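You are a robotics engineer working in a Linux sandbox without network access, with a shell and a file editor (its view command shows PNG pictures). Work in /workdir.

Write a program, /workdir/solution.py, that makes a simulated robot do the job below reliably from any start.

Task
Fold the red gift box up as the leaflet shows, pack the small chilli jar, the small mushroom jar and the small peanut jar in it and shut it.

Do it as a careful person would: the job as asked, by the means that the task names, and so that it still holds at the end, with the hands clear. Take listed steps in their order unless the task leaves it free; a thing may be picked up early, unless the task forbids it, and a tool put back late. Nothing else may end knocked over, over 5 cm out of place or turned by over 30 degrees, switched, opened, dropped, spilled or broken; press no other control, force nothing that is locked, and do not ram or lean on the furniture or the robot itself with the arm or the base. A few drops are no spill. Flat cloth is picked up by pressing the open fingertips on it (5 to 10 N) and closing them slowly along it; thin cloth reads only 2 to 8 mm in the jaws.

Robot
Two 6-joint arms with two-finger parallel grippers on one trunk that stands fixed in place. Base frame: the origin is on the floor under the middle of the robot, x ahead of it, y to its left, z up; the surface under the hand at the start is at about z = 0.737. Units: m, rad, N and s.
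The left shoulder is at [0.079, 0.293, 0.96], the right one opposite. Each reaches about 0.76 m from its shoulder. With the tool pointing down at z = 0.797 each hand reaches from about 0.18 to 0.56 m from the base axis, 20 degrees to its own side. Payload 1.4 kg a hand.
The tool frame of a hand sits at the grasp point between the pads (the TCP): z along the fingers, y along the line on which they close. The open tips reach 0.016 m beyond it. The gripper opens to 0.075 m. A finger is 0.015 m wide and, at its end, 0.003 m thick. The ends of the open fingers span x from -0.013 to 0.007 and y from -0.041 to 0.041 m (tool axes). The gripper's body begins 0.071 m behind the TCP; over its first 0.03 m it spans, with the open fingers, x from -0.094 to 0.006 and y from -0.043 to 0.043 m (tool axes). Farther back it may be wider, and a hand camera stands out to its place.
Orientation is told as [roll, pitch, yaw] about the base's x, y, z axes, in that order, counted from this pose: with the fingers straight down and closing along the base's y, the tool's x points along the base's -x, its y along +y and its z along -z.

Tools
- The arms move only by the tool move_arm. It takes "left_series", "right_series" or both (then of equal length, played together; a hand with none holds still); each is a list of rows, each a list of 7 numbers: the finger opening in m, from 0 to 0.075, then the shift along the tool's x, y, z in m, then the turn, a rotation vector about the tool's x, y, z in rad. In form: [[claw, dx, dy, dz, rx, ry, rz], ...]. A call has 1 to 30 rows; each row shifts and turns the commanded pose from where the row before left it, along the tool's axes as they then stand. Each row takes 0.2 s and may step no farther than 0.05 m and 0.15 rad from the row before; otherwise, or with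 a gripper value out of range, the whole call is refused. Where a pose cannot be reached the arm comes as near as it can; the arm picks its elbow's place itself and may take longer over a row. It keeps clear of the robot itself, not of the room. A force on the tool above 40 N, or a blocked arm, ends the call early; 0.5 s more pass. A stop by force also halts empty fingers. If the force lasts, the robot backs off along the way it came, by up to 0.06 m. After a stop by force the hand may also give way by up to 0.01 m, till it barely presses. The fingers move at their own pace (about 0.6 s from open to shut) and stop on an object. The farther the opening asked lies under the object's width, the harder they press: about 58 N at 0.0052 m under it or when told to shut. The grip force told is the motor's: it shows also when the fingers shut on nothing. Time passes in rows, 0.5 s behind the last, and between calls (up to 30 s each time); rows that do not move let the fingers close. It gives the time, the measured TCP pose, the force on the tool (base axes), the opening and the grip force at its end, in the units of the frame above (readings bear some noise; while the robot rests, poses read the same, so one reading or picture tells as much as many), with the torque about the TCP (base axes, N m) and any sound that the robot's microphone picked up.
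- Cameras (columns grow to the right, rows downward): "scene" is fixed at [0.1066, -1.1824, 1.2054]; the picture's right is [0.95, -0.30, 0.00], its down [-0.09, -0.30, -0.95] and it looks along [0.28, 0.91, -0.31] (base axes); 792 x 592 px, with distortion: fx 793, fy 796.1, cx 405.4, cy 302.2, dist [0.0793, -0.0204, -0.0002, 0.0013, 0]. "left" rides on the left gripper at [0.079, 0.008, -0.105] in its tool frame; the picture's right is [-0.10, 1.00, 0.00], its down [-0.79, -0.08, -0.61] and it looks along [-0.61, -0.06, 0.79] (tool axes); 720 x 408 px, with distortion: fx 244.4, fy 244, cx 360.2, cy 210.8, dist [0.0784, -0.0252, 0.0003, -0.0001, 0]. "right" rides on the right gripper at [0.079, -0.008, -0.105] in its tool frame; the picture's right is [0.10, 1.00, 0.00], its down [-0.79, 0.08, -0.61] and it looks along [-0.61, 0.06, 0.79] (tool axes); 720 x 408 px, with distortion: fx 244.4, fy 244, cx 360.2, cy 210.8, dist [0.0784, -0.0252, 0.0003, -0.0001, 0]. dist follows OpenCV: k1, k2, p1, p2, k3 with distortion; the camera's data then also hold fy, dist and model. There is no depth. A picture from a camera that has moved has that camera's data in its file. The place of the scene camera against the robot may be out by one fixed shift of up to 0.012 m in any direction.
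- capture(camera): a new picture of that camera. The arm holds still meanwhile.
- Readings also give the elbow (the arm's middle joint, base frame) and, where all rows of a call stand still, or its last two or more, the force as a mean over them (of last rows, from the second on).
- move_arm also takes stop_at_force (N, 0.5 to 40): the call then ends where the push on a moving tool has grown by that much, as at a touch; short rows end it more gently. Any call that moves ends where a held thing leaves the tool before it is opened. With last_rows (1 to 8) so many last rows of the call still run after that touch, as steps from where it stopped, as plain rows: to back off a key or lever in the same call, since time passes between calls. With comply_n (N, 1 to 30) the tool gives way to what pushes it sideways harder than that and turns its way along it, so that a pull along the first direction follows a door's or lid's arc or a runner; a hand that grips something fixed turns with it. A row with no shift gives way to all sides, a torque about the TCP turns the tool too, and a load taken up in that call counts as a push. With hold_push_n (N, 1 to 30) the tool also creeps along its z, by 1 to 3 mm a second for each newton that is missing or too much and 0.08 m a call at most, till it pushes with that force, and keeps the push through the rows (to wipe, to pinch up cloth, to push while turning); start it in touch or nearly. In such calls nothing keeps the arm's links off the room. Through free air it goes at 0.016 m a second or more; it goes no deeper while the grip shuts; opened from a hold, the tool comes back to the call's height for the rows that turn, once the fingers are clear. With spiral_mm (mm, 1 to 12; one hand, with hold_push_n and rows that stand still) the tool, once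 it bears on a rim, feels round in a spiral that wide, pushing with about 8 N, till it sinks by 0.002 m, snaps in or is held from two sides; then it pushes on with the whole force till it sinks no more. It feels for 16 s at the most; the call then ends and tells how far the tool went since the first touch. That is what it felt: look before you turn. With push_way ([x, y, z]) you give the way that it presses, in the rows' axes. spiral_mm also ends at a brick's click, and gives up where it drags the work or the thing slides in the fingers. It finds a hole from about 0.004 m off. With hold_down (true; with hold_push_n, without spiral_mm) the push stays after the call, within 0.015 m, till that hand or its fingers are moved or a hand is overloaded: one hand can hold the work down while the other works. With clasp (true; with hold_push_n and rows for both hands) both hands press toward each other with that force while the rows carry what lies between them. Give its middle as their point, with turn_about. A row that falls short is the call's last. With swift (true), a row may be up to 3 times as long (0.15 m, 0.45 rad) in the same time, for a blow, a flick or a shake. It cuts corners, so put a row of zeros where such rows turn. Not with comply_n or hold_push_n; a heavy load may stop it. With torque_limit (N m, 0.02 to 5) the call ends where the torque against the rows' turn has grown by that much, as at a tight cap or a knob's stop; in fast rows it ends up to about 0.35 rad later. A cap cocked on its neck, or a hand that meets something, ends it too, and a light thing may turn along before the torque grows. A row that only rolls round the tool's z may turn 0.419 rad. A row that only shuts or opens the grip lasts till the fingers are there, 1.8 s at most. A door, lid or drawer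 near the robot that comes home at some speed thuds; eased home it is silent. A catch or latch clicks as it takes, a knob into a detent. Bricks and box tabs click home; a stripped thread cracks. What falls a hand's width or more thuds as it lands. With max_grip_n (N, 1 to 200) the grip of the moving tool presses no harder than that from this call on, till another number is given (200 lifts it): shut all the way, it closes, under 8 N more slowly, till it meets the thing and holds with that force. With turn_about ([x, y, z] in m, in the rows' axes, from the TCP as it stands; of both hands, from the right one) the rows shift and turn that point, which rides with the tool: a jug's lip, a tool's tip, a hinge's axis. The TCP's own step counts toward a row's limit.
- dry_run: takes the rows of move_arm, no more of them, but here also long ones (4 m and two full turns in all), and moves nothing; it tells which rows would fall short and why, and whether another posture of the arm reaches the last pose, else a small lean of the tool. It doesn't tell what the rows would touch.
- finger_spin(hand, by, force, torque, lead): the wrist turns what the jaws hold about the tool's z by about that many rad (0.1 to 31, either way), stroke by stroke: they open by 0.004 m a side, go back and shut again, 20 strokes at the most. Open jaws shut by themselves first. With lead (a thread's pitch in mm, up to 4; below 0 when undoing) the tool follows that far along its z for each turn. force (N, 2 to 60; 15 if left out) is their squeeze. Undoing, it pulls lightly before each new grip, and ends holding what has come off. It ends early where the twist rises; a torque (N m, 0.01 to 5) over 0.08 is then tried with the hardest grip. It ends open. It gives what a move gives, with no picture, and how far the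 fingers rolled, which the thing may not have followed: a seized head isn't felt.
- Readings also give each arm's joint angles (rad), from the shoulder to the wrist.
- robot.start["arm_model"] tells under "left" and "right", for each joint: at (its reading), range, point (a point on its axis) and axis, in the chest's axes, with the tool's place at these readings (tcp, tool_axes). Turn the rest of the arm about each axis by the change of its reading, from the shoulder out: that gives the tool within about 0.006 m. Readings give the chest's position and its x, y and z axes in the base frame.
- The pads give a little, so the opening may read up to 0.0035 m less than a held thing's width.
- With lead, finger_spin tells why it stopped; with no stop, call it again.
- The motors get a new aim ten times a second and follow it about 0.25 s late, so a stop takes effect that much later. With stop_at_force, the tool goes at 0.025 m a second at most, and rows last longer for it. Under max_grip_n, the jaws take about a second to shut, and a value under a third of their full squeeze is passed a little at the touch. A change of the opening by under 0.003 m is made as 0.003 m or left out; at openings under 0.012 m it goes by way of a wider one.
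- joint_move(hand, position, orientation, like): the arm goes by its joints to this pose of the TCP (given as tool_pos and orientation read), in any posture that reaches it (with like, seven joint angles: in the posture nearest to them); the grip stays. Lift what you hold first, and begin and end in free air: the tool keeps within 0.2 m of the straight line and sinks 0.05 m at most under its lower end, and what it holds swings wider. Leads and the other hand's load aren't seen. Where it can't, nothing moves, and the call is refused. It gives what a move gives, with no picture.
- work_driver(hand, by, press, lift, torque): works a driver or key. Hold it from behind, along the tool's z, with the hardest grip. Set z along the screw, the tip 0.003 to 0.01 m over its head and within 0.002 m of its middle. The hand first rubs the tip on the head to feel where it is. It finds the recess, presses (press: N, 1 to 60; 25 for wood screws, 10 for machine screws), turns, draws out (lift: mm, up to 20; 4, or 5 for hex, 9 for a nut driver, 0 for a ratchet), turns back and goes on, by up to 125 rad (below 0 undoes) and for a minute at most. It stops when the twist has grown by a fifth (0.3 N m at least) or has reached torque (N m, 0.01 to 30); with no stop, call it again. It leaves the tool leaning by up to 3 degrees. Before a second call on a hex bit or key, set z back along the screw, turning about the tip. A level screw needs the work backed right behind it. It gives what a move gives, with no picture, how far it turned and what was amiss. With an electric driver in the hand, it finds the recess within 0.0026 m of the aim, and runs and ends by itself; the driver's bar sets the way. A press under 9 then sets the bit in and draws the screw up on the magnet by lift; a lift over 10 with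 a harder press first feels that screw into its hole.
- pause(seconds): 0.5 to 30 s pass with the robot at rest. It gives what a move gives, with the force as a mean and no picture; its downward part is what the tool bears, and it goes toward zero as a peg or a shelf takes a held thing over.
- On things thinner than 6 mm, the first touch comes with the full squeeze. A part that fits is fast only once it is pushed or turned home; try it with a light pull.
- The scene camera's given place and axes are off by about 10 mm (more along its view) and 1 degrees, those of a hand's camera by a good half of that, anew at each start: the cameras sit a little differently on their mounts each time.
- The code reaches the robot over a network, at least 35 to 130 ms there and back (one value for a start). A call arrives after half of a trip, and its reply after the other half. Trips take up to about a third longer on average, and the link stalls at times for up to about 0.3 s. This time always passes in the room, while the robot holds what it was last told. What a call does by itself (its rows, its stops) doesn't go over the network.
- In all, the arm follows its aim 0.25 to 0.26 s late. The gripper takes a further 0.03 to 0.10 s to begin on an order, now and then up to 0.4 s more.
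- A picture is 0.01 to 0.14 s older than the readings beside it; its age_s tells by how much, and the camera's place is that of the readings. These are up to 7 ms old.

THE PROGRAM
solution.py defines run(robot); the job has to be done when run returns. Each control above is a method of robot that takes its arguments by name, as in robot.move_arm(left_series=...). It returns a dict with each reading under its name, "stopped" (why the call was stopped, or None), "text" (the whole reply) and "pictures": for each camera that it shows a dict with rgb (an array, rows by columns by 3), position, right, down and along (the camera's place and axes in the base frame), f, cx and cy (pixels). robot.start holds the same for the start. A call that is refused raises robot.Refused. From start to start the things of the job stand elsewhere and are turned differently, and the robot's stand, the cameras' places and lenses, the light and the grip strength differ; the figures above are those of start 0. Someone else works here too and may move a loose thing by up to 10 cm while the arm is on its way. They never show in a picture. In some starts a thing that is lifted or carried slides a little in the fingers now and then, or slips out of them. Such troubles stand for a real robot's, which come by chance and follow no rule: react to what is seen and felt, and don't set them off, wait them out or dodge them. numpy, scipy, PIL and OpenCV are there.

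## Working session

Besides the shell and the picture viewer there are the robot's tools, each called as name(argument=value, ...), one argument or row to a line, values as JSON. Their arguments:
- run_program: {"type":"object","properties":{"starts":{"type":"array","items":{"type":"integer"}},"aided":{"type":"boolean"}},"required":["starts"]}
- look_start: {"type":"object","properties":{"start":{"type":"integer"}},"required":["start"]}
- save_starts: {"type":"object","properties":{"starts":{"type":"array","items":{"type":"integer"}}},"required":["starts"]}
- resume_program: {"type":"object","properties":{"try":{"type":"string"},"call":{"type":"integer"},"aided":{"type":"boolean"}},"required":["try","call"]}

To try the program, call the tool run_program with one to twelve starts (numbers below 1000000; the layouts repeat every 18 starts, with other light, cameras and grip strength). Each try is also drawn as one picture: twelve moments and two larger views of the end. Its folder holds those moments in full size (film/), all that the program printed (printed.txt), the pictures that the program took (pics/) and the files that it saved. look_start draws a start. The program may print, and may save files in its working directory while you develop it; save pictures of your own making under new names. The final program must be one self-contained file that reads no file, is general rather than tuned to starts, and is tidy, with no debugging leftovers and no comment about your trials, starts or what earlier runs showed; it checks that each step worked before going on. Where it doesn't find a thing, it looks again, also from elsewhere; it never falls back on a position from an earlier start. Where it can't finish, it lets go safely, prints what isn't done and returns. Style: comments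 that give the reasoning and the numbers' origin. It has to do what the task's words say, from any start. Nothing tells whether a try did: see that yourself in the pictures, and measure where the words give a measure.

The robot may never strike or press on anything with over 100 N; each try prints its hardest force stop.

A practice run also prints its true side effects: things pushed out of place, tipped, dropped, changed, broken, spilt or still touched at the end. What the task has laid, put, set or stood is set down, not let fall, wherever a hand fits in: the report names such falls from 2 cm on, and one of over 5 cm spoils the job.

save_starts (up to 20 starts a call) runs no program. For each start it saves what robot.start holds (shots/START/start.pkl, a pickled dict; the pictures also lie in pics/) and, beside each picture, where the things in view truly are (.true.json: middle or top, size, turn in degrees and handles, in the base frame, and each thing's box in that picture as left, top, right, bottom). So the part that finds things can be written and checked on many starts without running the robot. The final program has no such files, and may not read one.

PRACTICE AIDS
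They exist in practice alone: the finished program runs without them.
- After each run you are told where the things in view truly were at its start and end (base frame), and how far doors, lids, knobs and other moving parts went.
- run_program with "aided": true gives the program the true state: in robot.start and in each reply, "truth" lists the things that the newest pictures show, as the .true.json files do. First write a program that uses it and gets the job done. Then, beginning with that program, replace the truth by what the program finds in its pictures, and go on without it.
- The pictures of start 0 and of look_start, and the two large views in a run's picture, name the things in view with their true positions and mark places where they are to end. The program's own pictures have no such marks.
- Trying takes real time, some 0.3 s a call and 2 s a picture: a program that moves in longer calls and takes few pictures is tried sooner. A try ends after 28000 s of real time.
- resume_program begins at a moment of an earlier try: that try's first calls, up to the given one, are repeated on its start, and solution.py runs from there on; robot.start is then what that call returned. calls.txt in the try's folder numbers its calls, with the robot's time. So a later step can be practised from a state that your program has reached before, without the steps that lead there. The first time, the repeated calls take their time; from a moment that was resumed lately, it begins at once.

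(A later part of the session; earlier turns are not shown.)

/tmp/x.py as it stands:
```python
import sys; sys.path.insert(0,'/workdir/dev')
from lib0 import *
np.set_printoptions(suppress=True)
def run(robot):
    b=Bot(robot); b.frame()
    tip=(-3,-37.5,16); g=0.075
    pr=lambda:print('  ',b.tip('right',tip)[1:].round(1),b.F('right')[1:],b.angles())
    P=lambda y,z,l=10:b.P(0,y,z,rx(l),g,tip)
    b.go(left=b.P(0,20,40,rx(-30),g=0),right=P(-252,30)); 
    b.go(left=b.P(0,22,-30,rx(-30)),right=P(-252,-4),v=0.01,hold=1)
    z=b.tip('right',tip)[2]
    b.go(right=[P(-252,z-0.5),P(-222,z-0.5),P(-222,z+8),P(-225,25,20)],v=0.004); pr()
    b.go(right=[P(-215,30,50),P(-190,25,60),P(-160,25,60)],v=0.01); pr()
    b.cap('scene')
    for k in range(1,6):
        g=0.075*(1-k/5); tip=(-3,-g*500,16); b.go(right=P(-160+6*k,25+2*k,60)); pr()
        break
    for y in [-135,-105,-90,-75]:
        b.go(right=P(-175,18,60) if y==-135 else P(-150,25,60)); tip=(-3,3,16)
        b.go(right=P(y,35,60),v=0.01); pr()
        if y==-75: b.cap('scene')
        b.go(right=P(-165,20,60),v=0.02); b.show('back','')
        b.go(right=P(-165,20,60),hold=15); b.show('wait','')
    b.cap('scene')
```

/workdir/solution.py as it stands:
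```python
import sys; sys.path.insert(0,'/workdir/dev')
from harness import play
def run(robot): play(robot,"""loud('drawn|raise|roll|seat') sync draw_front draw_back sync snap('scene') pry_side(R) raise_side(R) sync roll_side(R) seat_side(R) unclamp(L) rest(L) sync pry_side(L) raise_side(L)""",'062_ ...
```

```bash
cd /workdir && cat src/e_steps.py; cat go.sh chk.sh
```

```text
from d_see import *


class Job(Rig):
    def __init__(self, robot):
        super().__init__(robot)
        self.box = None
        self.rounds = []

    def note(self, *a, **k):
        pass

    def look(self, arm):
        return View(self.robot.capture(camera=arm.name)['pictures'][arm.name], arm)

    def survey(self):
        sights = []
        frame = Box(340, 0, TABLE_GUESS, 0)
        for at, axes in (((0, -130, 170), hand(5, 0, 0)), ((0, -150, 130), hand(0, 45, 0)),
                         ((-10, -165, 130), hand(15, 0, 80))) if not self.rounds else (((-50, -170, 50), hand(0, 20, 85)), ((0, -110, 60), hand(25, 0, 0)), ((130, -150, 40), hand(0, 5, 0)), ((80, -130, 70), hand(0, 60, 0))):
            self.fly({arm: frame.aim(at, axes, OPEN, mirror=arm.side > 0) for arm in self.arms})
            for arm in self.arms:
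                view = self.look(arm)
                sight = sight_blank(view, search_blank(view, TABLE_GUESS))
                if sight:
                    sights.append((view, sight))
        self.rounds.append(sights)
        self.box, worst = calibrate(self.arms, self.rounds)
        print('survey', len(sights), worst)
        self.rest()

    def rest(self, *arms):
        frame = Box(320, 0, TABLE_GUESS, 0)
        self.fly({arm: frame.aim((0, -250, 170), hand(0, 10, 30), OPEN, mirror=arm.side > 0)
                  for arm in arms or self.arms})

    def hop(self, aims, height=110):
        """Takes the hands up, over the box's walls and down to their aims."""
        def raised(aim):
            return aim.moved(max(self.box.origin[2] + height - aim.at[2], 0) * Z)
        self.fly({arm: raised(arm.aim) for arm in aims}, True)
        self.fly({arm: raised(aim) for arm, aim in aims.items()})
        self.fly(aims, True)

    def bear_on(self, aims, force, height=50):
        self.fly({arm: aim.moved(-height * aim.axes[:, 2]) for arm, aim in aims.items()})
        self.move({arm: aim.moved(3 * Z) for arm, aim in aims.items()})
        self.move({arm: [replace(aim, press=-3 * Z), replace(aim, press=-force * Z)] for arm, aim in aims.items()})

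    def let_up(self, *arms, height=50):
        for arm in arms:
            arm.trim = np.zeros(6)
        here = {arm: replace(arm.aim, at=arm.where(), press=None, load=np.zeros(3)) for arm in arms}
        self.move({arm: [aim, aim.moved(8 * Z), aim.moved(8 * Z - height * aim.axes[:, 2])] for arm, aim in here.items()})

    def slide(self, spots, x):
        box = self.box
        self.bear_on({arm: box.aim(*spot) for arm, spot in spots.items()}, 8)
        goal = Box(x, 0, box.origin[2], 0)
        count = int(max(np.linalg.norm(goal.origin - box.origin) / 20, abs(box.yaw) / 8)) + 1
        ways = [Box(*(box.origin + s * (goal.origin - box.origin)), box.yaw * (1 - s)) for s in np.arange(1, count + 1) / count]
        for b in ways:
            self.follow({arm: [b.aim(*spot, press=-8 * Z)] for arm, spot in spots.items()}, step=15)
            box.origin, box.yaw = b.origin, b.yaw
        self.settle(*spots, within=3)
        self.note('slid')
        box.origin, box.yaw = goal.origin, 0
        self.let_up(*spots)

    def centre(self):
        self.slide({arm: ((20, arm.side * 135, 3), hand(5)) for arm in self.arms}, 275)

    def pry(self, arm, name, spot, axes, side, angle, force, grip=60):
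        box, panel, mirror = self.box, PANELS[name], arm.side > 0
        length = vec(*spot, 0) @ panel.way - panel.crease
        foot = vec(*spot, 0) - length * panel.way
        point = finger(side, grip)

        def at(degrees, out=0, up=0, push=0, down=0):
            way = panel.way * cos(degrees) + Z * sin(degrees)
            lift = (Z * cos(degrees) - panel.way * sin(degrees)) * panel.moment / length + 1.5 * Z
            return box.aim(foot + (length + out) * way + up * Z, axes, grip, point, lift * min(1, degrees / 12),
                           press=-push * way - down * Z if push or down else None, mirror=mirror)
        self.fly({arm: at(0, 6, 35)})
        self.move({arm: at(0, 5, 5)})
        self.settle(arm)
        self.move({arm: at(0, 4, 0, down=3)})
        self.note('down')
        arm.trim = np.zeros(6)
        self.move({arm: at(0, -2, push=force, down=3)}, wait=1)
        self.note('push')
        foot += box.own(arm.where()) * (1, -arm.side, 1) - vec(*spot, 0)
        for part in (np.arange(0, 8, 1.0), np.arange(8, 20, 2.0), np.linspace(20, angle, 6)):
            self.move({arm: [at(a, push=force) for a in part]}, step=3.5)
            self.note('pry %d' % part[-1])
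        self.move({arm: [at(angle / 2, push=force / 2), replace(at(angle / 2, 12), load=np.zeros(3))]})

    def pry_wing(self):
        self.bear_on({self.left: self.box.aim((190, 65, 3), hand(12, -5, -20), 50)}, 22)
        self.pry(self.right, 'right lid wing', (200, -148), hand(0, 8), -1, 40, 6)
        self.let_up(self.left)

    def raise_back(self):
        box, arm = self.box, self.right
        self.bear_on({self.left: box.aim((-28, 80, 3), hand(0, -35, -90), 50)}, 25)

        def low(x, y, z=4.5):
            return box.aim((x, y, z), hand(0, 66), OPEN, finger(-1, OPEN))
        self.fly({arm: low(175, -165, 60)})
        self.move({arm: low(175, -158, 5)})
        self.settle(arm)
        self.follow({arm: [low(175, -143), low(172, -128), low(168, -113), low(163, -100, 6)]})
        self.note('under')

        def at(t, y=-85, r=92, gap=0):
            return against(box, 'back wall', (61.5 + r, y), {'back wall': t}, hand(0, 68, 0.6 * t), OPEN, -1, gap, load=0 if gap else 2.3)
        for t in (10, 25, 42, 60, 75, 88):
            self.follow({arm: [at(t)]})
        self.note('back %d' % t)
        arm.trim = np.zeros(6)
        self.move({arm: [at(65, gap=3), at(38, gap=10), at(38, -170, gap=15)]})
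        self.let_up(self.left, height=10)
        self.rest(arm)

    def shift(self, x):
        self.rest()
        self.slide({arm: ((-20, arm.side * 195, 3), hand(0)) for arm in self.arms}, x)

    def flip_back(self):
        box, arm = self.box, self.right
        self.bear_on({self.left: box.aim((0, 210, 3), hand(0, -35, -90), OPEN)}, 28, 30)

        def at(t, lean, r, y=-75, gap=0):
            load = 0 if gap else np.clip((t - 40) / 50, 0, 1) * 200 / r
            return against(box, 'lid', (61.5 + r, y), {'back wall': t, 'lid': load * (r - 65) / 13}, hand(np.clip(52 - t / 2, 0, 30), lean), gap=gap, load=load)
        t0 = box.angles['back wall']
        self.fly({arm: at(t0, 72, 130, -180, 25)})
        self.move({arm: at(t0, 72, 130, gap=25)})
        for t, lean, r in ((t0 + 5, 74, 130), (62, 74, 124), (85, 70, 118), (105, 65, 114), (122, 60, 110), (137, 55, 105)):
            self.follow({arm: [at(t, lean, r)]})
            self.note('back %d' % t)
        self.settle(arm, within=2)
        self.note('set')
        arm.trim = np.zeros(6)
        self.move({arm: [at(110, 60, 105, gap=1), at(80, 70, 105, gap=1), at(62, 72, 105, gap=12), at(62, 72, 105, -180, 12)]}, 20)
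        self.let_up(self.left, height=30)
        self.rest()

    def pry_front(self):
        self.bear_on({self.left: self.box.aim((-15, 55, 3), hand(0, -40, -90), 65)}, 30, 30)
        self.pry(self.right, 'right front ear', (-82, -157.8), hand(0, 9, -2.5), -1, 60, 5)

    def lift_front(self):
        box, arm = self.box, self.right

        def at(t, e, back=0, grip=0):
            folds = {'front wall': t, 'right front ear': e}
            own, shift = box.folded('right front ear', folds)
            return box.aim(own @ vec(-96, -131, 1.5) + shift, own @ hand(0, 90, 0, back / 4 - 20), grip, TIP + back * Z, folds=folds)
        self.move({arm: [arm.aim.moved(25 * Z, press=None), at(0, 38, 50, 30)]})
        self.follow({arm: [at(0, 35, 34, 30), at(0, 35, 2, 30)]})
        self.note('around')
        self.move({arm: at(0, 35)}, wait=3)
        self.note('shut')
        self.let_up(self.left)
        self.rest(self.left)
        for t, e in ((10, 45), (34, 48), (58, 48)):
            self.follow({arm: [at(t, e)]})
            self.note('lift %d' % t)
        self.settle(arm)

    def flip_front(self):
        box, arm = self.box, self.left
        goal = Box(360, 0, box.origin[2], 0)

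        def at(box, t, back=0, grip=0):
            own, shift = box.folded('front wall', {'front wall': t})
            return box.aim(own @ vec(-103, -88, 1.5) + shift, own @ hand(0, 90, 180, -36), grip, TIP + back * Z, mirror=True, folds={'front wall': t})
        self.hop({arm: at(box, 58, 70, 40)})
        self.follow({arm: [at(box, 58, 35, 40), at(box, 58, 0, 40)]})
        self.move({arm: at(box, 58)}, wait=3)
        self.note('pinched')
        other = replace(self.right.aim, grip=30)
        self.move({self.right: other}, wait=2)
        self.move({self.right: replace(other, point=TIP + 38 * Z, folds={})})
        self.note('alone')
        self.fly({self.right: self.right.aim.moved(vec(0, -60, 60))}, True)
        self.rest(self.right)
        self.follow({arm: [at(goal, 80)]})
        box.origin, box.yaw = goal.origin, 0
        for t in (100, 120, 137):
            self.follow({arm: [at(goal, t)]})
            self.note('front %d' % t)
        self.settle(arm)
        self.note('set')
        arm.trim = np.zeros(6)
        self.follow({arm: [at(goal, 105), at(goal, 70)]})
        self.settle(arm)
        self.move({arm: at(goal, 70, 0, 30)}, wait=2)
        self.move({arm: at(goal, 70, 70, 30)})

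    def fold_ears(self, arm):
        box, mirror = self.box, arm.side > 0
        other = self.right if mirror else self.left
        hold = box.aim((0, 165, 3), hand(0, -35, -90), OPEN, mirror=mirror)
        self.hop({other: hold.moved(-30 * hold.axes[:, 2])})
        self.bear_on({other: hold}, 28, 30)
        for wall, way in (('front', -1), ('back', 1)):
            rest = box.angles[wall + ' wall']

            def at(e, gap=0, out=44):
                folds = {f'right {wall} ear': e, wall + ' wall': rest + (0 if gap > 5 else np.interp(e, (90, 150), (8, -6)))}
                pose = [np.interp(e, (0, 90, 125, 175), values) for values in (((60, 60, 51, 48), (22, 22, 78, 95), (0, -33, -42, -45)) if way > 0 else ((51, 51, 51, 45), (90,) * 4, (0, 0, 0, 10)))]
                return against(box, f'right {wall} ear', (way * 87, -99.8 - out), folds, hand(0, *pose), gap=gap, load=0 if gap else 1.4, mirror=mirror)
            e0 = box.angles[f'{arm.name} {wall} ear']
            if wall == 'front':
                self.hop({arm: at(e0, 22, 70)})
            else:
                self.move({arm: [at(45, 22, 95), at(e0, 22, 75)]})
            self.move({arm: at(e0, 22)})
            for e in (30, 60, 90, 120, 150, 176):
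                self.follow({arm: [at(e)]}, 3)
                self.note('ear %d' % e)
            arm.trim = np.zeros(6)
            self.move({arm: [at(150, 1), at(120, 1), at(95, 3), at(78, 15)]}, 20)
        self.let_up(other, height=20)

    def draw_front(self):
        box, arm = self.box, self.left

        def at(t, up=0, force=0):
            folds = {'front wall': t, 'right front ear': 90}
            own, shift = box.folded('right front ear', folds)
            spot = own @ vec(-122.7, -128, 1.5) + shift
            press = force * unit(vec(-61.5, spot[1], 1.5) - spot) if force else None
            return box.aim(spot + up * Z, hand(47), 30, PALM, press=press, mirror=True, folds=folds)
        t0 = box.angles['front wall']
        self.hop({arm: at(t0, 65)}, 150)
        self.follow({arm: [at(t0, 30), at(t0, 6)]})
        for t in (t0, 75, 86):
            self.follow({arm: [at(t, force=9)]}, 3)
            self.note('drawn')
        self.settle(arm, most=3)
        self.note('drawn')

    def draw_back(self):
        box, arm = self.box, self.right

        def at(t, y=-82, gap=0):
            load = 0 if gap else 0.8
            return against(box, 'lid', (61.5 + 115, y), {'back wall': t, 'lid': 3 * load}, hand(np.interp(t, (48, 84), (24, 5)), 74, 0, np.interp(t, (48, 84), (0, 14)) * (y > -100)), gap=gap, load=load)
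        t0 = box.angles['back wall']
        self.fly({arm: at(t0, -180, 28)})
        self.move({arm: at(t0, gap=28)})
        for t in (65, 84):
            self.follow({arm: [at(t)]})
        self.settle(arm)
        self.note('drawn')
        self.move({self.left: replace(self.left.aim, grip=0)}, wait=3)
        self.left.trim = np.zeros(6)
        self.move({self.left: replace(self.left.aim, at=self.left.where(), press=-18 * Z)})
        self.note('drawn %.1f' % self.left.width)
        self.move({arm: [at(84, gap=8), at(84, -175, 15)]})
        self.rest(arm)

    def pry_side(self, arm):
        self.pry(arm, 'right wall top', (-38, -238.7), hand(0, 9, -2.5), -1, 68, 4)

    def raise_side(self, arm):
        box, mirror = self.box, arm.side > 0

        def at(outer, top, r, lean, grip=0, gap=0):
            folds = {'right outer wall': outer, 'right wall top': top, 'right inner wall': 8}
            return against(box, 'right inner wall', (5, -175.1 - r), folds, about(X, lean) @ hand(outer * 0.4), grip, 1, gap, 0 if gap else 1.3, mirror)
        low = box.aim((5, -250, 6), hand(0, 52), mirror=mirror)
        self.move({arm: [replace(arm.aim, at=low.at + 70 * Z), low.moved(50 * Z), low]})
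        for aim in (at(0, 0, 42, 52), at(15, 24, 44, 50), at(40, 25, 46, 42), at(65, 25, 46, 30, 50), at(86, 27, 46, 22, 55)):
            self.follow({arm: [aim]}, 3)
            self.note('raise')

    def roll_side(self, arm):
        box, mirror = self.box, arm.side > 0

        def at(top, inner, lean, load, r=50):
            folds = {'right outer wall': 90, 'right wall top': top, 'right inner wall': inner}
            own, shift = box.folded('right inner wall', folds)
            y, z = (own @ vec(0, -175.1 - r, 0) + shift - (0, -104.8, 67))[1:]
            grip = min(y / cos(lean) if lean > 0 else y * cos(lean) + z * sin(lean), 58)
            return against(box, 'right inner wall', (5, -175.1 - r), folds, about(X, lean) @ hand(35), max(grip, 55 * (inner < 15)), 1, 0, load, mirror)
        for aim in (at(60, 10, 20, 2, 48), at(88, 12, 18, 2, 48), at(92, 35, 8, 1), at(94, 52, -6, 0), at(94, 64, -14, 0)):
            self.follow({arm: [aim]}, 2)
            self.note('roll %.1f %.1f' % (aim.grip, arm.width))
        self.move({arm: [at(90, 73, -14, 1), at(85, 82, -14, 1), at(80, 90, -14, 1), at(76, 98, -13, 1), at(74, 102, -11, 1), at(72, 106, -9, 0)]}, 4, wait=1)
        self.note('roll %.1f' % arm.width)

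    def seat_side(self, arm):
        box, mirror = self.box, arm.side > 0
        arm.trim = np.zeros(6)
        self.heard = ''
        self.move({arm: box.aim((-35, -99.8, 74), hand(43), 0, PALM, mirror=mirror)}, 4, wait=4, max_grip_n=6)
        self.note('seat shut %.1f' % arm.width)
        for force in (15, 30):
            self.move({arm: box.aim((-35, -99.8, 65), hand(47), 0, PALM, press=-force * Z, mirror=mirror)}, wait=1)
            self.note('seat %.1f' % arm.width)
        print(self.heard)
        self.move({arm: replace(arm.aim, press=-15 * Z)}, wait=1, max_grip_n=200)

    def unclamp(self, arm):
        arm.trim = np.zeros(6)
        aim = replace(arm.aim, at=arm.where(), press=None)
        self.move({arm: aim})
        self.move({arm: replace(aim, grip=30)}, wait=2)
        self.move({arm: arm.aim.moved(vec(-35, 0, 70))})
#!/bin/bash
# go.sh "steps" [state]
cat > /workdir/solution.py <<F
import sys; sys.path.insert(0,'/workdir/dev')
from harness import play
def run(robot): play(robot,"""$1""",${2:+"'$2'"})
F
#!/bin/bash
python3 /workdir/dev/off.py "$@" | sed -E 's/ [LR]:[lr](fe|be|ow|wt|iw)\/f[-+0-9]*=-?[0-9]+//g' | grep -E '=|FAIL'
```

```bash
cd /workdir && cat src/d_see.py dev/harness.py dev/off.py dev/chk.py; cat dev/x.py | head -40
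```

```text
from c_box import *
# ------------------------------------------------------------------------------------------
# Seeing the flat blank, and finding the arms' errors by it
# ------------------------------------------------------------------------------------------


class View:
    """A picture with the place that it was taken from."""

    def __init__(self, picture, arm=None):
        self.rgb, self.arm = picture['rgb'], arm
        self.focal, self.middle = vec(picture['f'], picture['fy']), vec(picture['cx'], picture['cy'])
        self.distortion = picture['dist']
        self.q = arm.q if arm else None
        self.camera = self.camera_with(arm.errors) if arm else camera_of(picture)

    def mount_with(self, errors):
        return self.arm.mount[0] + errors[12:15], turn(errors[15:18]) @ self.arm.mount[1]

    def camera_with(self, errors):
        place, axes = self.arm.pose(self.q, errors)[:2]
        centre, view = self.mount_with(errors)
        return place + axes @ centre, axes @ view

    def project(self, points, camera=None):
        """The points' pixels, and which of them lie in the picture."""
        centre, axes = camera or self.camera
        own = (points - centre) @ axes
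        x, y = (own[..., i] / np.maximum(own[..., 2], 1.0) for i in (0, 1))
        k1, k2, p1, p2, k3 = self.distortion
        square = np.minimum(x * x + y * y, 2.8)  # farther out the lens model folds back
        gain = 1 + square * (k1 + square * (k2 + square * k3))
        pixels = np.stack([x * gain + 2 * p1 * x * y + p2 * (square + 2 * x * x),
                           y * gain + 2 * p2 * x * y + p1 * (square + 2 * y * y)], -1)
        pixels = pixels * self.focal + self.middle
        within = np.all((pixels > 4) & (pixels < np.array(self.rgb.shape[1::-1]) - 5), -1)
        return pixels, within & (own[..., 2] > 20) & (square < 2.8)


def sample(image, pixels):
    return map_coordinates(image, [pixels[..., 1], pixels[..., 0]], order=1, mode='nearest')


def redness(rgb):
    """Above 0.4 on the card under any light, below 0.2 on the table and the fingers."""
    rgb = cv2.GaussianBlur(rgb.astype(np.float32), (0, 0), 0.8)
    return (rgb[..., 0] - rgb[..., 1]) / (rgb[..., 0] + 15)


def search_blank(view, table):
    """The rough place of the flat blank: its shape is slid and turned over the picture as seen
    from above. Dark pixels are the robot's, and count neither for nor against."""
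    cell, reach = 8.0, 42
    xs, ys = np.arange(-250, 950, cell), np.arange(-700, 700, cell)
    ground = np.stack(np.broadcast_arrays(xs[None], ys[:, None], table + CARD), -1)
    pixels, within = view.project(ground)
    red = sample(redness(view.rgb), pixels) > 0.35
    bright = sample(view.rgb[..., 1], pixels) > 90
    votes = (within * (1.0 * red - (bright & ~red))).astype(np.float32)
    best = (-np.inf,)
    for yaw in range(-60, 61, 4):
        shape = np.zeros((2 * reach + 1,) * 2, np.float32)
        for corners in [FLOOR] + [panel.corners for panel in PANELS.values()]:
            cells = corners @ about(Z, yaw)[:2, :2].T / cell + reach
            cv2.fillPoly(shape, [np.round(cells).astype(np.int32)], 1.0)
        shape = 2 * shape - cv2.dilate(shape, np.ones((5, 5)))
        _, score, _, (i, j) = cv2.minMaxLoc(cv2.matchTemplate(votes, shape, cv2.TM_CCORR))
        best = max(best, (score, xs[i + reach], ys[j + reach], yaw))
    return Box(best[1], best[2], table, best[3])


def sight_blank(view, box):
    """Fits the blank's outline to the picture's edges, beginning where `box` lies.

    Returns the camera's place and axes in the box's frame with the weights that say how well
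    they are known, or None if the outline does not fit."""
    centre, axes = box.own(view.camera[0]), box.axes.T @ view.camera[1]
    rgb = cv2.GaussianBlur(view.rgb.astype(np.float32), (0, 0), 0.8)
    red, green = rgb[..., 0] - rgb[..., 1], rgb[..., 1]
    along = np.cross(OUTLINE_NORMALS, Z)
    for reach in (24, 16, 10, 6, 4, 3, 3):  # pixels to either side of the outline
        pixels, found = view.project(OUTLINE, (centre, axes))
        normals = unit(view.project(OUTLINE + along, (centre, axes))[0] - pixels)[:, ::-1] * (1, -1)
        offsets = np.arange(-reach - 5, reach + 5.1, 0.5)
        lines = pixels[:, None] + normals[:, None] * offsets[:, None]
        reds, greens = sample(red, lines), sample(green, lines)
        # An edge of the blank is a drop in red with the bright table beyond it.
        drop = ((reds[:, 8:-12] - reds[:, 12:-8]) * (greens[:, 20:] > 80)
                * (reds[:, 20:] < 0.45 * reds[:, :-20]))
        peak, index = drop[:, 1:-1].argmax(1) + 1, np.arange(len(drop))
        a, b, c = (drop[index, peak + k] for k in (-1, 0, 1))
        found &= b > 25
        fine = np.clip(0.25 * (a - c) / np.minimum(a - 2 * b + c, -1e-6), -0.5, 0.5)
        edges = pixels + normals * (offsets[peak + 10] + fine)[:, None]

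        def misses(change):
            camera = centre + change[:3], turn(change[3:]) @ axes
            return ((edges - view.project(OUTLINE, camera)[0]) * normals).sum(1) * found

        for width in (reach, reach / 5, reach / 5, reach / 5):
            miss = misses(np.zeros(6))
            jacobian = np.stack([(miss - misses(d)) / 1e-4 for d in np.eye(6) * 1e-4], 1)
            weighted = jacobian.T / (1 + (miss / width) ** 2)
            known = weighted @ jacobian + np.diag([20.0 ** -2] * 3 + [0.1 ** -2] * 3)
            change = np.linalg.solve(known, weighted @ miss)
            centre, axes = centre + change[:3], turn(change[3:]) @ axes
    good = found & (np.abs(miss) < 1.0)
    if good.sum() < 70 or good.sum() < 0.8 * found.sum():
        return None
    # The joints' play adds 0.5 mm and 1.5 mrad to what the picture leaves open.
    spread = np.linalg.inv(known) + np.diag([0.5] * 3 + [0.0015] * 3) ** 2
    return centre, axes, np.linalg.cholesky(np.linalg.inv(spread)).T


def fingertip_pixels(views):
    """The ends of the open fingers: they stay dark in the red channel while all else changes."""
    (left, top), zoom = np.round(views[0].middle - (110, 60)).astype(int), 4
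    patch = np.percentile([view.rgb[top:top + 90, left:left + 220, 0] for view in views], 75, 0)
    patch = cv2.resize(patch.astype(np.float32), None, fx=zoom, fy=zoom,
                       interpolation=cv2.INTER_CUBIC)
    tips = []
    for first in (0, 110 * zoom):
        half = patch[:, first:first + 110 * zoom]
        dark = half < np.percentile(half, [3, 60]).mean()
        _, labels, stats, _ = cv2.connectedComponentsWithStats(dark.astype(np.uint8))
        rows, columns = np.nonzero(labels == 1 + stats[1:, cv2.CC_STAT_AREA].argmax())
        end = rows < rows.min() + 10
        tips.append((vec(columns[end].mean() + first, rows[end].mean()) + 0.5) / zoom - 0.5)
    return np.array(tips) + (left, top)


# The points of the open fingers that fingertip_pixels marks, in the tool frame.
FINGERTIPS = np.array([(5.7, -39.1, 13.6), (5.7, 39.1, 13.6)])


def calibrate(arms, rounds):
    """Finds the arms' errors, the table's height and the blank's place in each round of
    sightings. A round is a list of (view, sighting), taken while the blank lay still.

    Returns the blank of the last round and that round's worst misfit, in standard deviations."""
    tips = {}
    for arm in arms:
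        views = [view for sights in rounds for view, _ in sights if view.arm is arm]
        tips[arm] = views[0], fingertip_pixels(views)
    count = len(ERROR_SIZES)
    guess = [arm.errors / ERROR_SIZES for arm in arms] + [[TABLE_GUESS]]
    for (view, (centre, axes, _)), *_ in rounds:
        frame = view.camera[1] @ axes.T
        guess.append([*(view.camera[0] - frame @ centre)[:2],
                      np.degrees(np.arctan2(frame[1, 0], frame[0, 0]))])

    def unpack(values):
        errors = dict(zip(arms, values[:2 * count].reshape(2, count) * ERROR_SIZES))
        places = values[2 * count + 1:].reshape(-1, 3)
        return errors, [Box(x, y, values[2 * count], yaw) for x, y, yaw in places]

    def misfits(values):
        errors, boxes = unpack(values)
        parts = [values[:2 * count]]
        for arm, (view, pixels) in tips.items():
            off = view.project(FINGERTIPS, view.mount_with(errors[arm]))[0] - pixels
            parts.append(off.ravel() / 0.3)
        for box, sights in zip(boxes, rounds):
            for view, (centre, axes, weights) in sights:
                place, frame = view.camera_with(errors[view.arm])
                parts.append(weights @ np.r_[centre - box.own(place),
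                                             turn_vector(axes @ frame.T @ box.axes)])
        return np.concatenate(parts)

    fit = least_squares(misfits, np.concatenate(guess), max_nfev=5)
    errors, boxes = unpack(fit.x)
    for arm in arms:
        arm.errors = errors[arm]
    return boxes[-1], np.abs(fit.fun[-6 * len(rounds[-1]):]).max()
SNAP={}; LOUD=['$^']
import re,sys,pickle,time,traceback,os; sys.path[:0]=['/workdir/src','/workdir/dev']
from e_steps import *
import common,x
np.set_printoptions(suppress=True,precision=1,linewidth=200)
def ab(n): return ''.join(w[0] for w in n.split())
class Spy:
    """wraps the robot: counts calls, keeps truth, saves pictures"""
    def __init__(s,r): s.r=r; s.start=r.start; s.n=0; s.T={}; s.new={}; s.upd(r.start); s.job=None; s.tag=''
    def upd(s,r):
        s.new={t['name']:t for t in r.get('truth',[])} or s.new; s.T.update(s.new)
    def __getattr__(s,k):
        f=getattr(s.r,k)
        if k=='Refused': return f
        def g(**kw):
            r=f(**kw); s.n+=1; s.upd(r)
            if 'time_s' in r: s.t=r['time_s']
            for l in r['text'].split('\n'):
                if re.search('sound|heard|click|thud',l): print('    ##',l[:100])
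            if r.get('stopped') or k=='joint_move': print('    ##',s.n,k,r.get('time_s'),r.get('stopped'),[l[:150] for l in r['text'].split('\n') if not re.match('(left|right)_|time_s|chest|stopped|truth',l)][:3])
            if k=='capture':
                c=kw['camera']; j=s.job; a=getattr(j,c,None)
                pickle.dump(dict(pic=r['pictures'][c],truth=r.get('truth'),T=s.T,cam=c,arm=a,box=j.box),open(f'c{s.n:03d}_{c}_{s.tag}.pkl','wb'))
            return r
        return g
class Dev(Job):
    aided=True
    def snap(s,*cs):
        for c in cs: s.robot.capture(camera=c)
    def loud(s,r): LOUD[0]=r
    def snapat(s,**k): SNAP.update(k)
    def truebox(s):
        T=s.robot.new; T={k:v for k,v in T.items() if k=='red gift box' or k[13:] in('back wall','front wall','left outer wall','right outer wall')}
        if 'red gift box' not in T: return None
        x,y,th,z=common.boxpose(T)
        if len(T)<3: th=np.radians(T['red gift box']['yaw']+90)
        return Box(x*1e3,y*1e3,z*1e3,np.degrees(th))
    def survey(s):
        super().survey()
        if s.robot.T: t=s.truebox(); s.gauge=(s.box.origin-t.origin,s.box.yaw-t.yaw); print('gauge',*s.gauge)
    def sync(s):
        t=s.truebox()
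        if t and hasattr(s,'gauge'): s.box.origin[:2]=(t.origin+s.gauge[0])[:2]; s.box.yaw=t.yaw+s.gauge[1]
        for n in PANELS:
            if 'red gift box '+n in s.robot.T: s.box.angles[n]=s.robot.T['red gift box '+n]['now']
    def note(s,tag,full=False):
        if not s.robot.T or not s.box: return
        f=lambda v,d=0:','.join(f'{x:.{d}f}' for x in v); o=[f'{s.robot.n} {tag}']; last=s.__dict__.setdefault('_l',{})
        for a in s.arms:
            if last.get(a.name) is not a.aim and not tag.startswith('==') or tag=='fail': o.append(f'{a.name[0].upper()}e({f((a.where()-a.aim.at)@s.box.axes)})F({f(a.force()@s.box.axes)})')
            last[a.name]=a.aim
        for n in PANELS:
            v=s.robot.T.get('red gift box '+n,{}).get('now',0)
            if abs(v-last.get(n,0))>1.5 or (full and abs(v)>1.5): o.append(f'{ab(n)}={v:.0f}'); last[n]=v
        t=s.truebox()
        if t and hasattr(s,'gauge'):
            d=np.r_[s.box.own(t.origin+s.gauge[0]),t.yaw+s.gauge[1]-s.box.yaw,s.robot.T['red gift box']['tilt']]
            if np.abs(d-last.get('box',0)).max()>1.5: o.append(f'box({f(d)})'); last['box']=d
        print(*o,file=open('log.txt','a'))
        if full or re.match(LOUD[0],tag): print(*o)
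        for k,cs in SNAP.items():
            if re.match(k,tag): s.snap(*cs.split())
def play(robot,steps,state=None):
    spy=Spy(robot)
    if state: j=Dev.__new__(Dev); j.__dict__=pickle.load(open('/workdir/runs/'+state,'rb')); spy.n,T=j.saved; spy.T={**T,**spy.T}; j.robot=spy
    else: j=Dev(spy)
    for a in j.arms: a.aim=Aim(**{k:v for k,v in a.aim.__dict__.items() if k in Aim.__dataclass_fields__})
    spy.job=j; t=time.time()
    try:
        for st in steps.split():
            spy.tag=st.split('(')[0]; eval(('x.'+st+'(j)' if st[0]=='x' else 'j.'+st+('' if '(' in st else '()')),{'j':j,'L':j.left,'R':j.right,**globals()})
            if st=='sync' or st.startswith(('snap','loud')): continue
            j.saved=spy.n,spy.T; pickle.dump({k:v for k,v in j.__dict__.items() if k!='robot'},open(f's{spy.n}.pkl','wb')); j.note(f'== {st} t={time.time()-t:.0f}',True)
    except Exception: print(repr(sys.exc_info()[1])[:400],[(f.name,f.lineno) for f in traceback.extract_tb(sys.exc_info()[2])][2:]); j.note('fail',True); j.snap('scene')
"""offline path check: off('steps',X,**angles)"""
from chk import *
import chk,traceback,x
from e_steps import *
_G2={n:g[(np.round(g[:,0]-g[:,0].min())%6==0)&(np.round(g[:,1]-g[:,1].min())%6==0)] for n,g in chk._G.items()}
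for n,p in PANELS.items():
    c=np.vstack([p.corners,p.corners[:1]]); e=np.vstack([np.linspace(a,b,int(np.linalg.norm(a-b)/3)+2) for a,b in zip(c[:-1],c[1:])]); _G2[n]=np.vstack([_G2[n],np.c_[e,np.full(len(e),1.5)]])
class Off(Job):
    near=-1.0; far=5
    def __init__(s,X,ang):
        s.left,s.right=s.arms=[Arm(chk._st,'left'),Arm(chk._st,'right')]; s.box=Box(X,0,740,0); s.heard=''; s.rounds=[]
        s.set(**ang); s.quiet=True; s.rest(); s.quiet=False
    def set(s,**ang):
        for k,v in ang.items():
            for n in PANELS:
                if ab(n)==k or (n.split()[0] in('left','right') and ab(n)[1:]==k and k not in('fw','bw')): s.box.angles[n]=v
    def settle(s,*a,**k): return 0
    def track(s,*a,**k): pass
    def snap(s,*a,**k): pass
    def sync(s): pass
    def note(s,tag): print('  .',tag) if s.loud else 0
    def move(s,aims,step=30,straight=True,wait=0,**o):
        P={}
        for arm,w in aims.items():
            P[arm]=[]
            for aim in w if isinstance(w,list) else [w]:
                b=arm.aim; arm.trim=np.zeros(6); arm.told=arm.goal; st=arm.stretch; arm.stretch=lambda f:np.zeros(6)
                try: path=arm.plan(aim,8 if straight else 20,straight)
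                finally: del arm.stretch
                lead=arm.stretch(aim.load+(0 if aim.press is None else aim.press)); rest=s.box.angles
                for n,v in b.folds.items(): rest[n]=max(rest[n],.57*(v-14))
                for i,(q,g) in enumerate(path):
                    k=(i+1)/len(path); P[arm].append((q,g,q+k*lead,{n:(1-k)*b.folds.get(n,rest[n])+k*aim.folds.get(n,rest[n]) for n in {*b.folds,*aim.folds}}))
                arm.q=arm.motors=arm.goal; arm.grip=arm.width=aim.grip
        if s.quiet: return
        W={}
        def put(k,d,lim):
            if d<lim and d<W.get(k[0],(99,))[0]: W[k[0]]=d,k[1]
        N=max(map(len,P.values()))
        for i in range(N):
            now={a:P[a][min(int(i*len(P[a])/N+.999),len(P[a])-1)] if a in P else (a.goal,a.grip,a.goal+a.stretch(a.aim.load+(0 if a.aim.press is None else a.aim.press)),a.aim.folds) for a in s.arms}
            ang={}; [ang.update({n:max(v,s.box.angles[n]-3) if 'wall' in n and 'inner' not in n or 'ear' in n else v for n,v in v[3].items()}) for v in now.values()]; C=[];K=[]
            Ws={n:s.box.world(_G2[n]@Q.T+sh) for n in PANELS for Q,sh in [s.box.folded(n,ang)]}
            for arm,(q,g,qc,_) in now.items():
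                h=arm.name[0].upper(); Pt,r,t=cloud(arm,q,g); C.append((Pt,r,t)); K.append(cloud(arm,qc,g)); p,A=arm.pose(q)[:2]
                m=np.degrees(np.minimum(np.minimum(q,qc)-arm.limits[0],arm.limits[1]-np.maximum(q,qc))); put((h+':J',m.argmin()+1),m.min(),3)
                for PP in (Pt,K[-1][0]):
                    d=np.stack([PP[:,0]-150,np.maximum(PP[:,2]-895,830-PP[:,2])],1); d=np.linalg.norm(np.maximum(d,0),axis=1)+np.minimum(d.max(1),0)-r; put((h+':plat',t[d.argmin()]),d.min(),25)
                d=np.where(t=='tip',99,Pt[:,2]-r-740); put((h+':table',t[d.argmin()]),d.min(),2)
                for n,Wn in Ws.items():
                    if np.linalg.norm(Wn.mean(0)-p)>330: continue
                    T=(Wn-p)@A; d,k=sdf(T,g); j=d.argmin(); d,k=d[j],k[j]
                    if k=='fin': k='f%s%.0f'%('+-'[int(T[j,1]<0)] if g>5 else '',16-T[j,2])
                    big=r>0; dd=np.linalg.norm(Pt[big][:,None]-Wn[::3],axis=2).min(1)-r[big]
                    if dd.min()<d: d,k=dd.min(),t[big][dd.argmin()]
                    if g<1 and k[0]=='f' and abs(T[j,1])<2.5 and abs(s.box.axes@s.box.folded(n,ang)[0][:,2]@A[:,1])>.99: continue
                    put((h+':'+ab(n),k),d-1.5,s.near if k[0]=='f' and k[1]!='o' and (arm.aim.load.any() and n in arm.aim.folds or arm.aim.press is not None) else s.far)
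            for nm,((Pa,r,t),(Q,u,v)) in (('arms',C),('cmd',K)):
                d=np.linalg.norm(Pa[::2,None]-Q[::2],axis=2)-r[::2,None]-u[::2]; a,b=np.unravel_index(d.argmin(),d.shape); put((nm,t[2*a]+'/'+v[2*b]),d.min(),25)
        fr=[f for f in traceback.extract_stack() if f.filename.endswith(('steps.py','x.py')) or '/src/f_' in f.filename or '/src/g_' in f.filename][0]
        old=getattr(s,'old',{}); s.old={k:round(v[0]) for k,v in W.items()}; W={k:v for k,v in W.items() if old.get(k)!=round(v[0])}
        if W: print(f'{fr.name}:{fr.lineno}',{ab(n):round(v) for a in aims for n,v in a.aim.folds.items()} or '',*[f'{k}/{w}={d:.0f}' for k,(d,w) in W.items()])
def clear(box,arm,aim,skip=()):
    """smallest margin of one pose, and what sets it"""
    q,e=arm.solve(aim)
    if e>1: return -99,'reach'
    Pt,r,t=cloud(arm,q,aim.grip); p,A=arm.pose(q)[:2]; m=np.degrees(np.minimum(q-arm.limits[0],arm.limits[1]-q)); o=[(m.min()*2,'J%d'%(m.argmin()+1))]
    d=np.stack([Pt[:,0]-150,np.maximum(Pt[:,2]-895,830-Pt[:,2])],1); d=np.linalg.norm(np.maximum(d,0),axis=1)+np.minimum(d.max(1),0)-r; o.append((d.min()-15,'pl'))
    d=np.where(t=='tip',99,Pt[:,2]-r-740); o.append((d.min(),'T'+t[d.argmin()][:2]))
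    for n in PANELS:
        if ab(n) in skip: continue
        Q,sh=box.folded(n,aim.folds); Wn=box.world(_G2[n]@Q.T+sh); d,k=sdf((Wn-p)@A,aim.grip); big=r>0
        o.append((min(d.min(),(np.linalg.norm(Pt[big][:,None]-Wn[::3],axis=2).min(1)-r[big]).min())-1.5,ab(n)))
    return min(o)
def apart(aL,aR):
    (Pa,r,t),(Q,u,v)=[cloud(a,a.solve(m)[0],m.grip) for a,m in((L,aL),(R,aR))]
    return (np.linalg.norm(Pa[::2,None]-Q[::2],axis=2)-r[::2,None]-u[::2]).min()
def off(steps,X=410,loud=False,far=5,**ang):
    Off.far=far
    j=Off(X,ang); j.loud=loud
    for st in steps.split():
        j.quiet=st[0]=='_'; st=st.lstrip('_')
        try: eval('x.'+st+'(j)' if st[0]=='x' else 'j.'+st+('' if '(' in st else '()'),{'j':j,**globals(),'L':j.left,'R':j.right})
        except Failed as e: print('FAILED',st,e,[f.lineno for f in traceback.extract_tb(e.__traceback__) if 'steps' in f.filename]); break
    return j
if __name__=='__main__': off(sys.argv[1],**eval('dict(%s)'%','.join(sys.argv[2:])))
import sys; sys.path[:0]=['/workdir/src','/workdir/dev']
from d_see import *
import common
from geo import hand_pts
from scipy.spatial import cKDTree
np.set_printoptions(suppress=True,precision=1,linewidth=200)
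_st=common.start(12); L,R=Arm(_st,'left'),Arm(_st,'right')
def ab(n): return ''.join(w[0] for w in n.split())
def cloud(arm,q,g):
    p,A,P,ln=arm.pose(q); H=hand_pts(g/1000); pts=[p+H@A.T]; rad=[np.zeros(len(H))]; tag=[np.where(H[:,2]>5,'tip',np.where(H[:,2]>-61,'fin',np.where(H[:,2]>-85,'rail',np.where(H[:,0]>-12,'cam','cyl'))))]
    for a,b,r,t in((p+A@[-45,0,-166],P[4]-25*ln[4],37,'j5'),(p+A@[-45,0,-166],P[3],36,'wrist'),(P[3],P[2],40,'fore')):
        pts.append(np.linspace(a,b,8)); rad.append(np.full(8,r)); tag.append([t]*8)
    return np.vstack(pts),np.concatenate(rad),np.concatenate(tag)
_G={}
for n,p in PANELS.items():
    lo,hi=p.corners.min(0),p.corners.max(0); g=np.stack(np.meshgrid(np.arange(lo[0],hi[0]+1,3),np.arange(lo[1],hi[1]+1,3)),-1).reshape(-1,2); g=g[inside(p.corners,g,.5)]; _G[n]=np.c_[g,np.full(len(g),1.5)]
def sdf(T,g):
    """signed distance (approx) of tool-frame points to the hand, and part names"""
    x,y,z=T[:,0],np.abs(T[:,1]),T[:,2]
    def bx(*d): d=np.stack(d,1); return np.linalg.norm(np.maximum(d,0),axis=1)+np.minimum(d.max(1),0)
    zs=[-63,-49,-37,-22,-2,16]; x0=np.interp(z,zs,[-92,-90,-60,-40,-20,-5]); t=np.interp(z,zs,[25,23,19,14,8,3])
    D=np.stack([bx(x-7,(x0-x)*.7,g/2-y,(y-g/2-t)*.95,z-16,-63-z),bx(x-6,-94-x,y-43,z+63,-82-z),bx(np.hypot(x+45,y)-30,z+82,-175-z),bx(x-101,-15-x,y-np.where(x>72,19,10),np.abs(z+119)-np.where(x>72,15,5))],1)
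    return D.min(1),np.array(['fin','rail','cyl','cam'])[D.argmin(1)]
def check(box,aims,tag='',near=8,**ang):
    for k,v in ang.items():
        for n in PANELS:
            if ab(n)==k or (n.split()[0] in('left','right') and ab(n)[1:]==k and k not in('fw','bw')): box.angles[n]=v
    out=[tag]; C={}; K={}
    for arm,aim in aims.items():
        q,e=arm.solve(aim); arm.goal=q; arm.aim=aim; qc=q+arm.stretch(aim.load+(0 if aim.press is None else aim.press))
        m=np.degrees(np.minimum(np.minimum(q,qc)-arm.limits[0],arm.limits[1]-np.maximum(q,qc)))
        s=f'{arm.name[0].upper()}:'+(f'MISS{e:.0f} ' if e>1 else '')+f'J{m.argmin()+1}={m.min():.0f}'
        P,r,t=C[arm]=cloud(arm,q,aim.grip); p,A=arm.pose(q)[:2]
        d=np.stack([P[:,0]-150,np.maximum(P[:,2]-895,830-P[:,2])],1); d=np.linalg.norm(np.maximum(d,0),axis=1)+np.minimum(d.max(1),0)-r
        P2=(K.setdefault(arm,cloud(arm,qc,aim.grip)))[0]; d2=np.stack([P2[:,0]-150,np.maximum(P2[:,2]-895,830-P2[:,2])],1); d=np.minimum(d,np.linalg.norm(np.maximum(d2,0),axis=1)+np.minimum(d2.max(1),0)-r)
        if d.min()<35: s+=f' plat/{t[d.argmin()]}={d.min():.0f}'
        d=np.where(t=='tip',99,P[:,2]-r-box.origin[2])
        if d.min()<5: s+=f' table/{t[d.argmin()]}={d.min():.0f}'
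        for n in PANELS:
            Q,sh=box.folded(n); W=box.world(_G[n]@Q.T+sh); d,k=sdf((W-p)@A,aim.grip); i=d.argmin(); d,k=d[i],k[i]
            if k=='fin': k+='@%.0f'%(16-((W[i]-p)@A)[2])
            big=r>0; dd=cKDTree(W).query(P[big])[0]-r[big]
            if dd.min()<d: d,k=dd.min(),t[big][dd.argmin()]
            if d<near: s+=f' {ab(n)}/{k}={d:.0f}'
        out.append(s)
    for nm,C in (('arms',C),('cmd',K)) if len(C)==2 else ():
        (P,r,t),(Q,s,u)=C.values(); d=np.linalg.norm(P[:,None]-Q,axis=2)-r[:,None]-s; i,j=np.unravel_index(d.argmin(),d.shape)
        if d.min()<45: out.append(f'{nm} {t[i]}/{u[j]}={d.min():.0f}')
    print(' | '.join(out))
from e_steps import *
import re,pickle
def st(j,t,s='right'):
    T=j.robot.T; a=[T[f'red gift box {s} '+n]['now'] for n in('outer wall','wall top','inner wall')]; c=np.cumsum(a)
    print(t,a,'foot %.1f z %.1f w %.1f'%(-103.3-cos(c)@(64.9,6.9,65.8),1.5+sin(c)@(64.9,6.9,65.8),getattr(j,s).width))
def x1(j):
    arm=j.right; box=j.box
    a=box.aim((20,-99.5,14),hand(47),24)
    j.move({arm:[a.moved(vec(-40,0,70))]}); j.settle(arm,tries=1)
    j.follow({arm:[a.moved(vec(-20,0,35)),a.moved(8*Z)]}); st(j,'in')
    a=replace(a,grip=0)
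    j.move({arm:a.moved(8*Z)},wait=4,max_grip_n=5); st(j,5)
    P=vec(6,0,-63); a=replace(a,at=a.at+a.axes@(P-TIP),point=P)
    for f in (5,10,15,20,26,32):
        j.move({arm:replace(a,press=-f*Z)},wait=1); st(j,f); print(box.own(arm.where(TIP)),box.own(arm.where()))
    j.move({arm:replace(a,press=-10*Z,grip=30)},wait=2,max_grip_n=200); st(j,'open')
    j.move({arm:replace(a,grip=30).moved(10*Z)},wait=2); st(j,'up')
```

```bash
cd /workdir && ls runs | tail -5; cat runs/063*/log.txt; cat runs/062*/log.txt | tail -30
```

```text
059_start12
060_start12
061_start12
062_start12
063_start12
230 drawn Le(-7,6,-3)F(3,-1,-11) Re(-0,1,-2)F(-0,-0,2)
231 drawn Le(0,1,-2)F(2,-2,-10) fw=83 lfe=98
232 drawn Le(-2,1,-1)F(1,-2,-10) fw=92
236 drawn
236 == draw_front t=15 fw=92 bw=49 lfe=98 lbe=89 rfe=89 rbe=88 rlw=13
243 drawn Re(-1,-0,1)F(-1,-0,1) bw=85
245 drawn 2.1 Le(0,-1,0)F(-0,0,-17) l=2 lfe=88 box(0,-2,0,2,0)
247 == draw_back t=43 fw=92 bw=86 lfe=88 lbe=88 rfe=89 rbe=88 rlw=13
252 down Re(-1,-1,-0)F(-0,0,-2) box(-0,0,0,-0,0)
253 push Re(-0,-5,-0)F(-0,5,-3)
254 pry 7 Re(1,-1,-1)F(-0,4,2) row=2
255 pry 18 Re(1,-2,0)F(-0,5,1) row=5 rwt=4 riw=4
256 pry 68 Re(0,0,-4)F(-0,3,1) row=9 rwt=44 riw=14
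257 == pry_side(R) t=73 fw=92 bw=86 lfe=88 lbe=88 rfe=88 rbe=88 row=-0 rwt=18 riw=1 rlw=13
259 raise Re(-1,3,3)F(-0,0,0) l=-0 rwt=20
260 raise Re(1,1,-2)F(-1,-0,1) row=13 rwt=29 riw=5
261 raise Re(2,-3,-2)F(-0,1,-0) row=34 rwt=33
262 raise Re(0,1,2)F(0,1,-0) row=59 rwt=35 riw=7
263 raise Re(1,-0,-1)F(-2,-1,2) row=82
263 == raise_side(R) t=93 fw=92 bw=85 lfe=88 lbe=88 rfe=89 rbe=88 row=82 rwt=34 riw=7 rlw=13
264 roll 55.4 54.9 Re(-4,-7,-4)F(-1,0,-0) rbe=90 row=90 rwt=59 riw=12
265 roll 58.0 58.0 Re(2,0,4)F(1,1,-4) rwt=67 riw=30
266 roll 49.7 50.4 Re(10,0,6)F(-0,1,-3) rwt=66 riw=60
267 roll 41.7 41.1 Re(9,2,7)F(-2,1,-1) riw=77
268 roll 39.0 38.5 Re(9,4,7)F(-2,1,-2) riw=89
269 roll 19.0 Re(-0,4,-0)F(-3,-1,2) rwt=64 riw=111
269 == roll_side(R) t=113 fw=91 bw=85 lfe=87 lbe=88 rfe=90 rbe=90 row=90 rwt=64 riw=111 rlw=13
270 seat shut 8.6 Re(-7,-0,-3)F(2,-1,-1) riw=115 box(2,2,0,1,0)
271 seat 8.6 Re(-9,2,5)F(3,-2,-19) rwt=66
272 fail Le(4,-1,5)F(-0,0,-20) Re(0,0,0)F(0,0,0) fw=91 bw=85 lfe=89 lbe=88 rfe=90 rbe=90 row=90 rwt=67 riw=113 rlw=13 box(6,3,0,1,2)
224 == rest t=106 fw=62 bw=48 lfe=89 lbe=89 rfe=89 rbe=88 rlw=13
229 drawn Le(5,1,0)F(-1,-1,-8) lbe=91 box(0,0,0,0,5)
230 drawn Le(4,-1,3)F(-1,-1,-13) bw=69 box(-1,-0,0,0,0)
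230 == draw_walls t=112 fw=62 bw=69 lfe=89 lbe=92 rfe=89 rbe=88 rlw=13
234 down Re(0,-1,-0)F(-0,0,-3)
235 push Re(0,-2,-0)F(-0,4,-3)
236 pry 7 Re(-0,-0,-1)F(-0,4,1) row=2
237 pry 18 Re(-0,-2,-0)F(-0,5,2) row=5 rwt=5 riw=4
238 pry 68 Re(1,0,-3)F(-0,3,0) row=9 rwt=46 riw=14
239 == pry_side(R) t=131 fw=61 bw=69 lfe=90 lbe=92 rfe=89 rbe=88 row=-0 rwt=19 riw=1 rlw=13
241 raise Re(-1,2,3)F(-0,0,0)
242 raise Re(3,3,-0)F(-1,-1,1) lfe=92 lbe=95 low=2 row=11 rwt=29 riw=4 box(-0,1,0,0,2)
243 raise Re(3,-4,-3)F(-1,1,1) lfe=94 lbe=98 low=4 row=25 rwt=37 riw=7
244 raise Re(2,-1,1)F(0,2,-1) row=57 rlw=11
245 raise Re(-2,-2,-2)F(1,2,-2) lfe=90 lbe=92 low=1 row=81 rwt=35 box(-0,1,0,-0,0)
245 == raise_side(R) t=145 fw=61 bw=70 lfe=90 lbe=92 rfe=89 rbe=88 row=81 rwt=35 riw=7 rlw=11
246 drawn Le(-3,-0,2)F(-0,-1,-14) bw=83
247 drawn Le(-6,2,0)F(0,-1,-14) bw=92 lbe=90 rlw=-3
248 drawn Le(-4,2,2)F(2,-4,-16) lfe=89 box(-2,2,0,-0,0)
248 == draw_walls((82,89,94)) t=149 fw=61 bw=92 lfe=89 lbe=90 rfe=89 rbe=89 row=81 rwt=35 riw=7 rlw=-4
249 roll 55.4 54.9 Re(1,-11,-3)F(2,4,-5) lbe=92 row=84 rwt=54 riw=24 box(0,0,0,-0,0)
250 roll 58.0 58.0 Re(5,-2,6)F(3,4,-7) rfe=92 row=88 rwt=27 riw=75
251 roll 49.7 51.0 Re(22,7,24)F(2,3,-10) lbe=99 row=90 rwt=8 riw=99 box(8,5,0,3,0)
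252 roll 41.7 44.7 Re(24,12,34)F(4,2,-14) l=-2 rbe=108 riw=103
253 roll 39.0 44.2 Re(25,19,39)F(3,1,-13) rbe=106 rwt=11
254 roll 21.3 Re(48,26,54)F(5,2,-19) lbe=102 rbe=100 rwt=14 riw=96 rlw=-2 box(21,12,0,8,0)
254 == roll_side(R) t=162 fw=63 bw=91 l=-2 lfe=90 lbe=102 rfe=92 rbe=100 row=91 rwt=14 riw=96 rlw=-2
255 seat shut 18.2 Re(36,22,41)F(4,3,-19) rbe=90 rwt=16 riw=92
256 seat 18.2 Re(32,24,41)F(8,5,-33)
257 fail Le(4,-4,9)F(1,-3,-18) Re(0,0,0)F(0,0,0) fw=63 bw=84 l=-2 lfe=89 lbe=96 rfe=89 rbe=89 row=86 rwt=25 riw=64 rlw=4 box(23,14,0,9,0)
```

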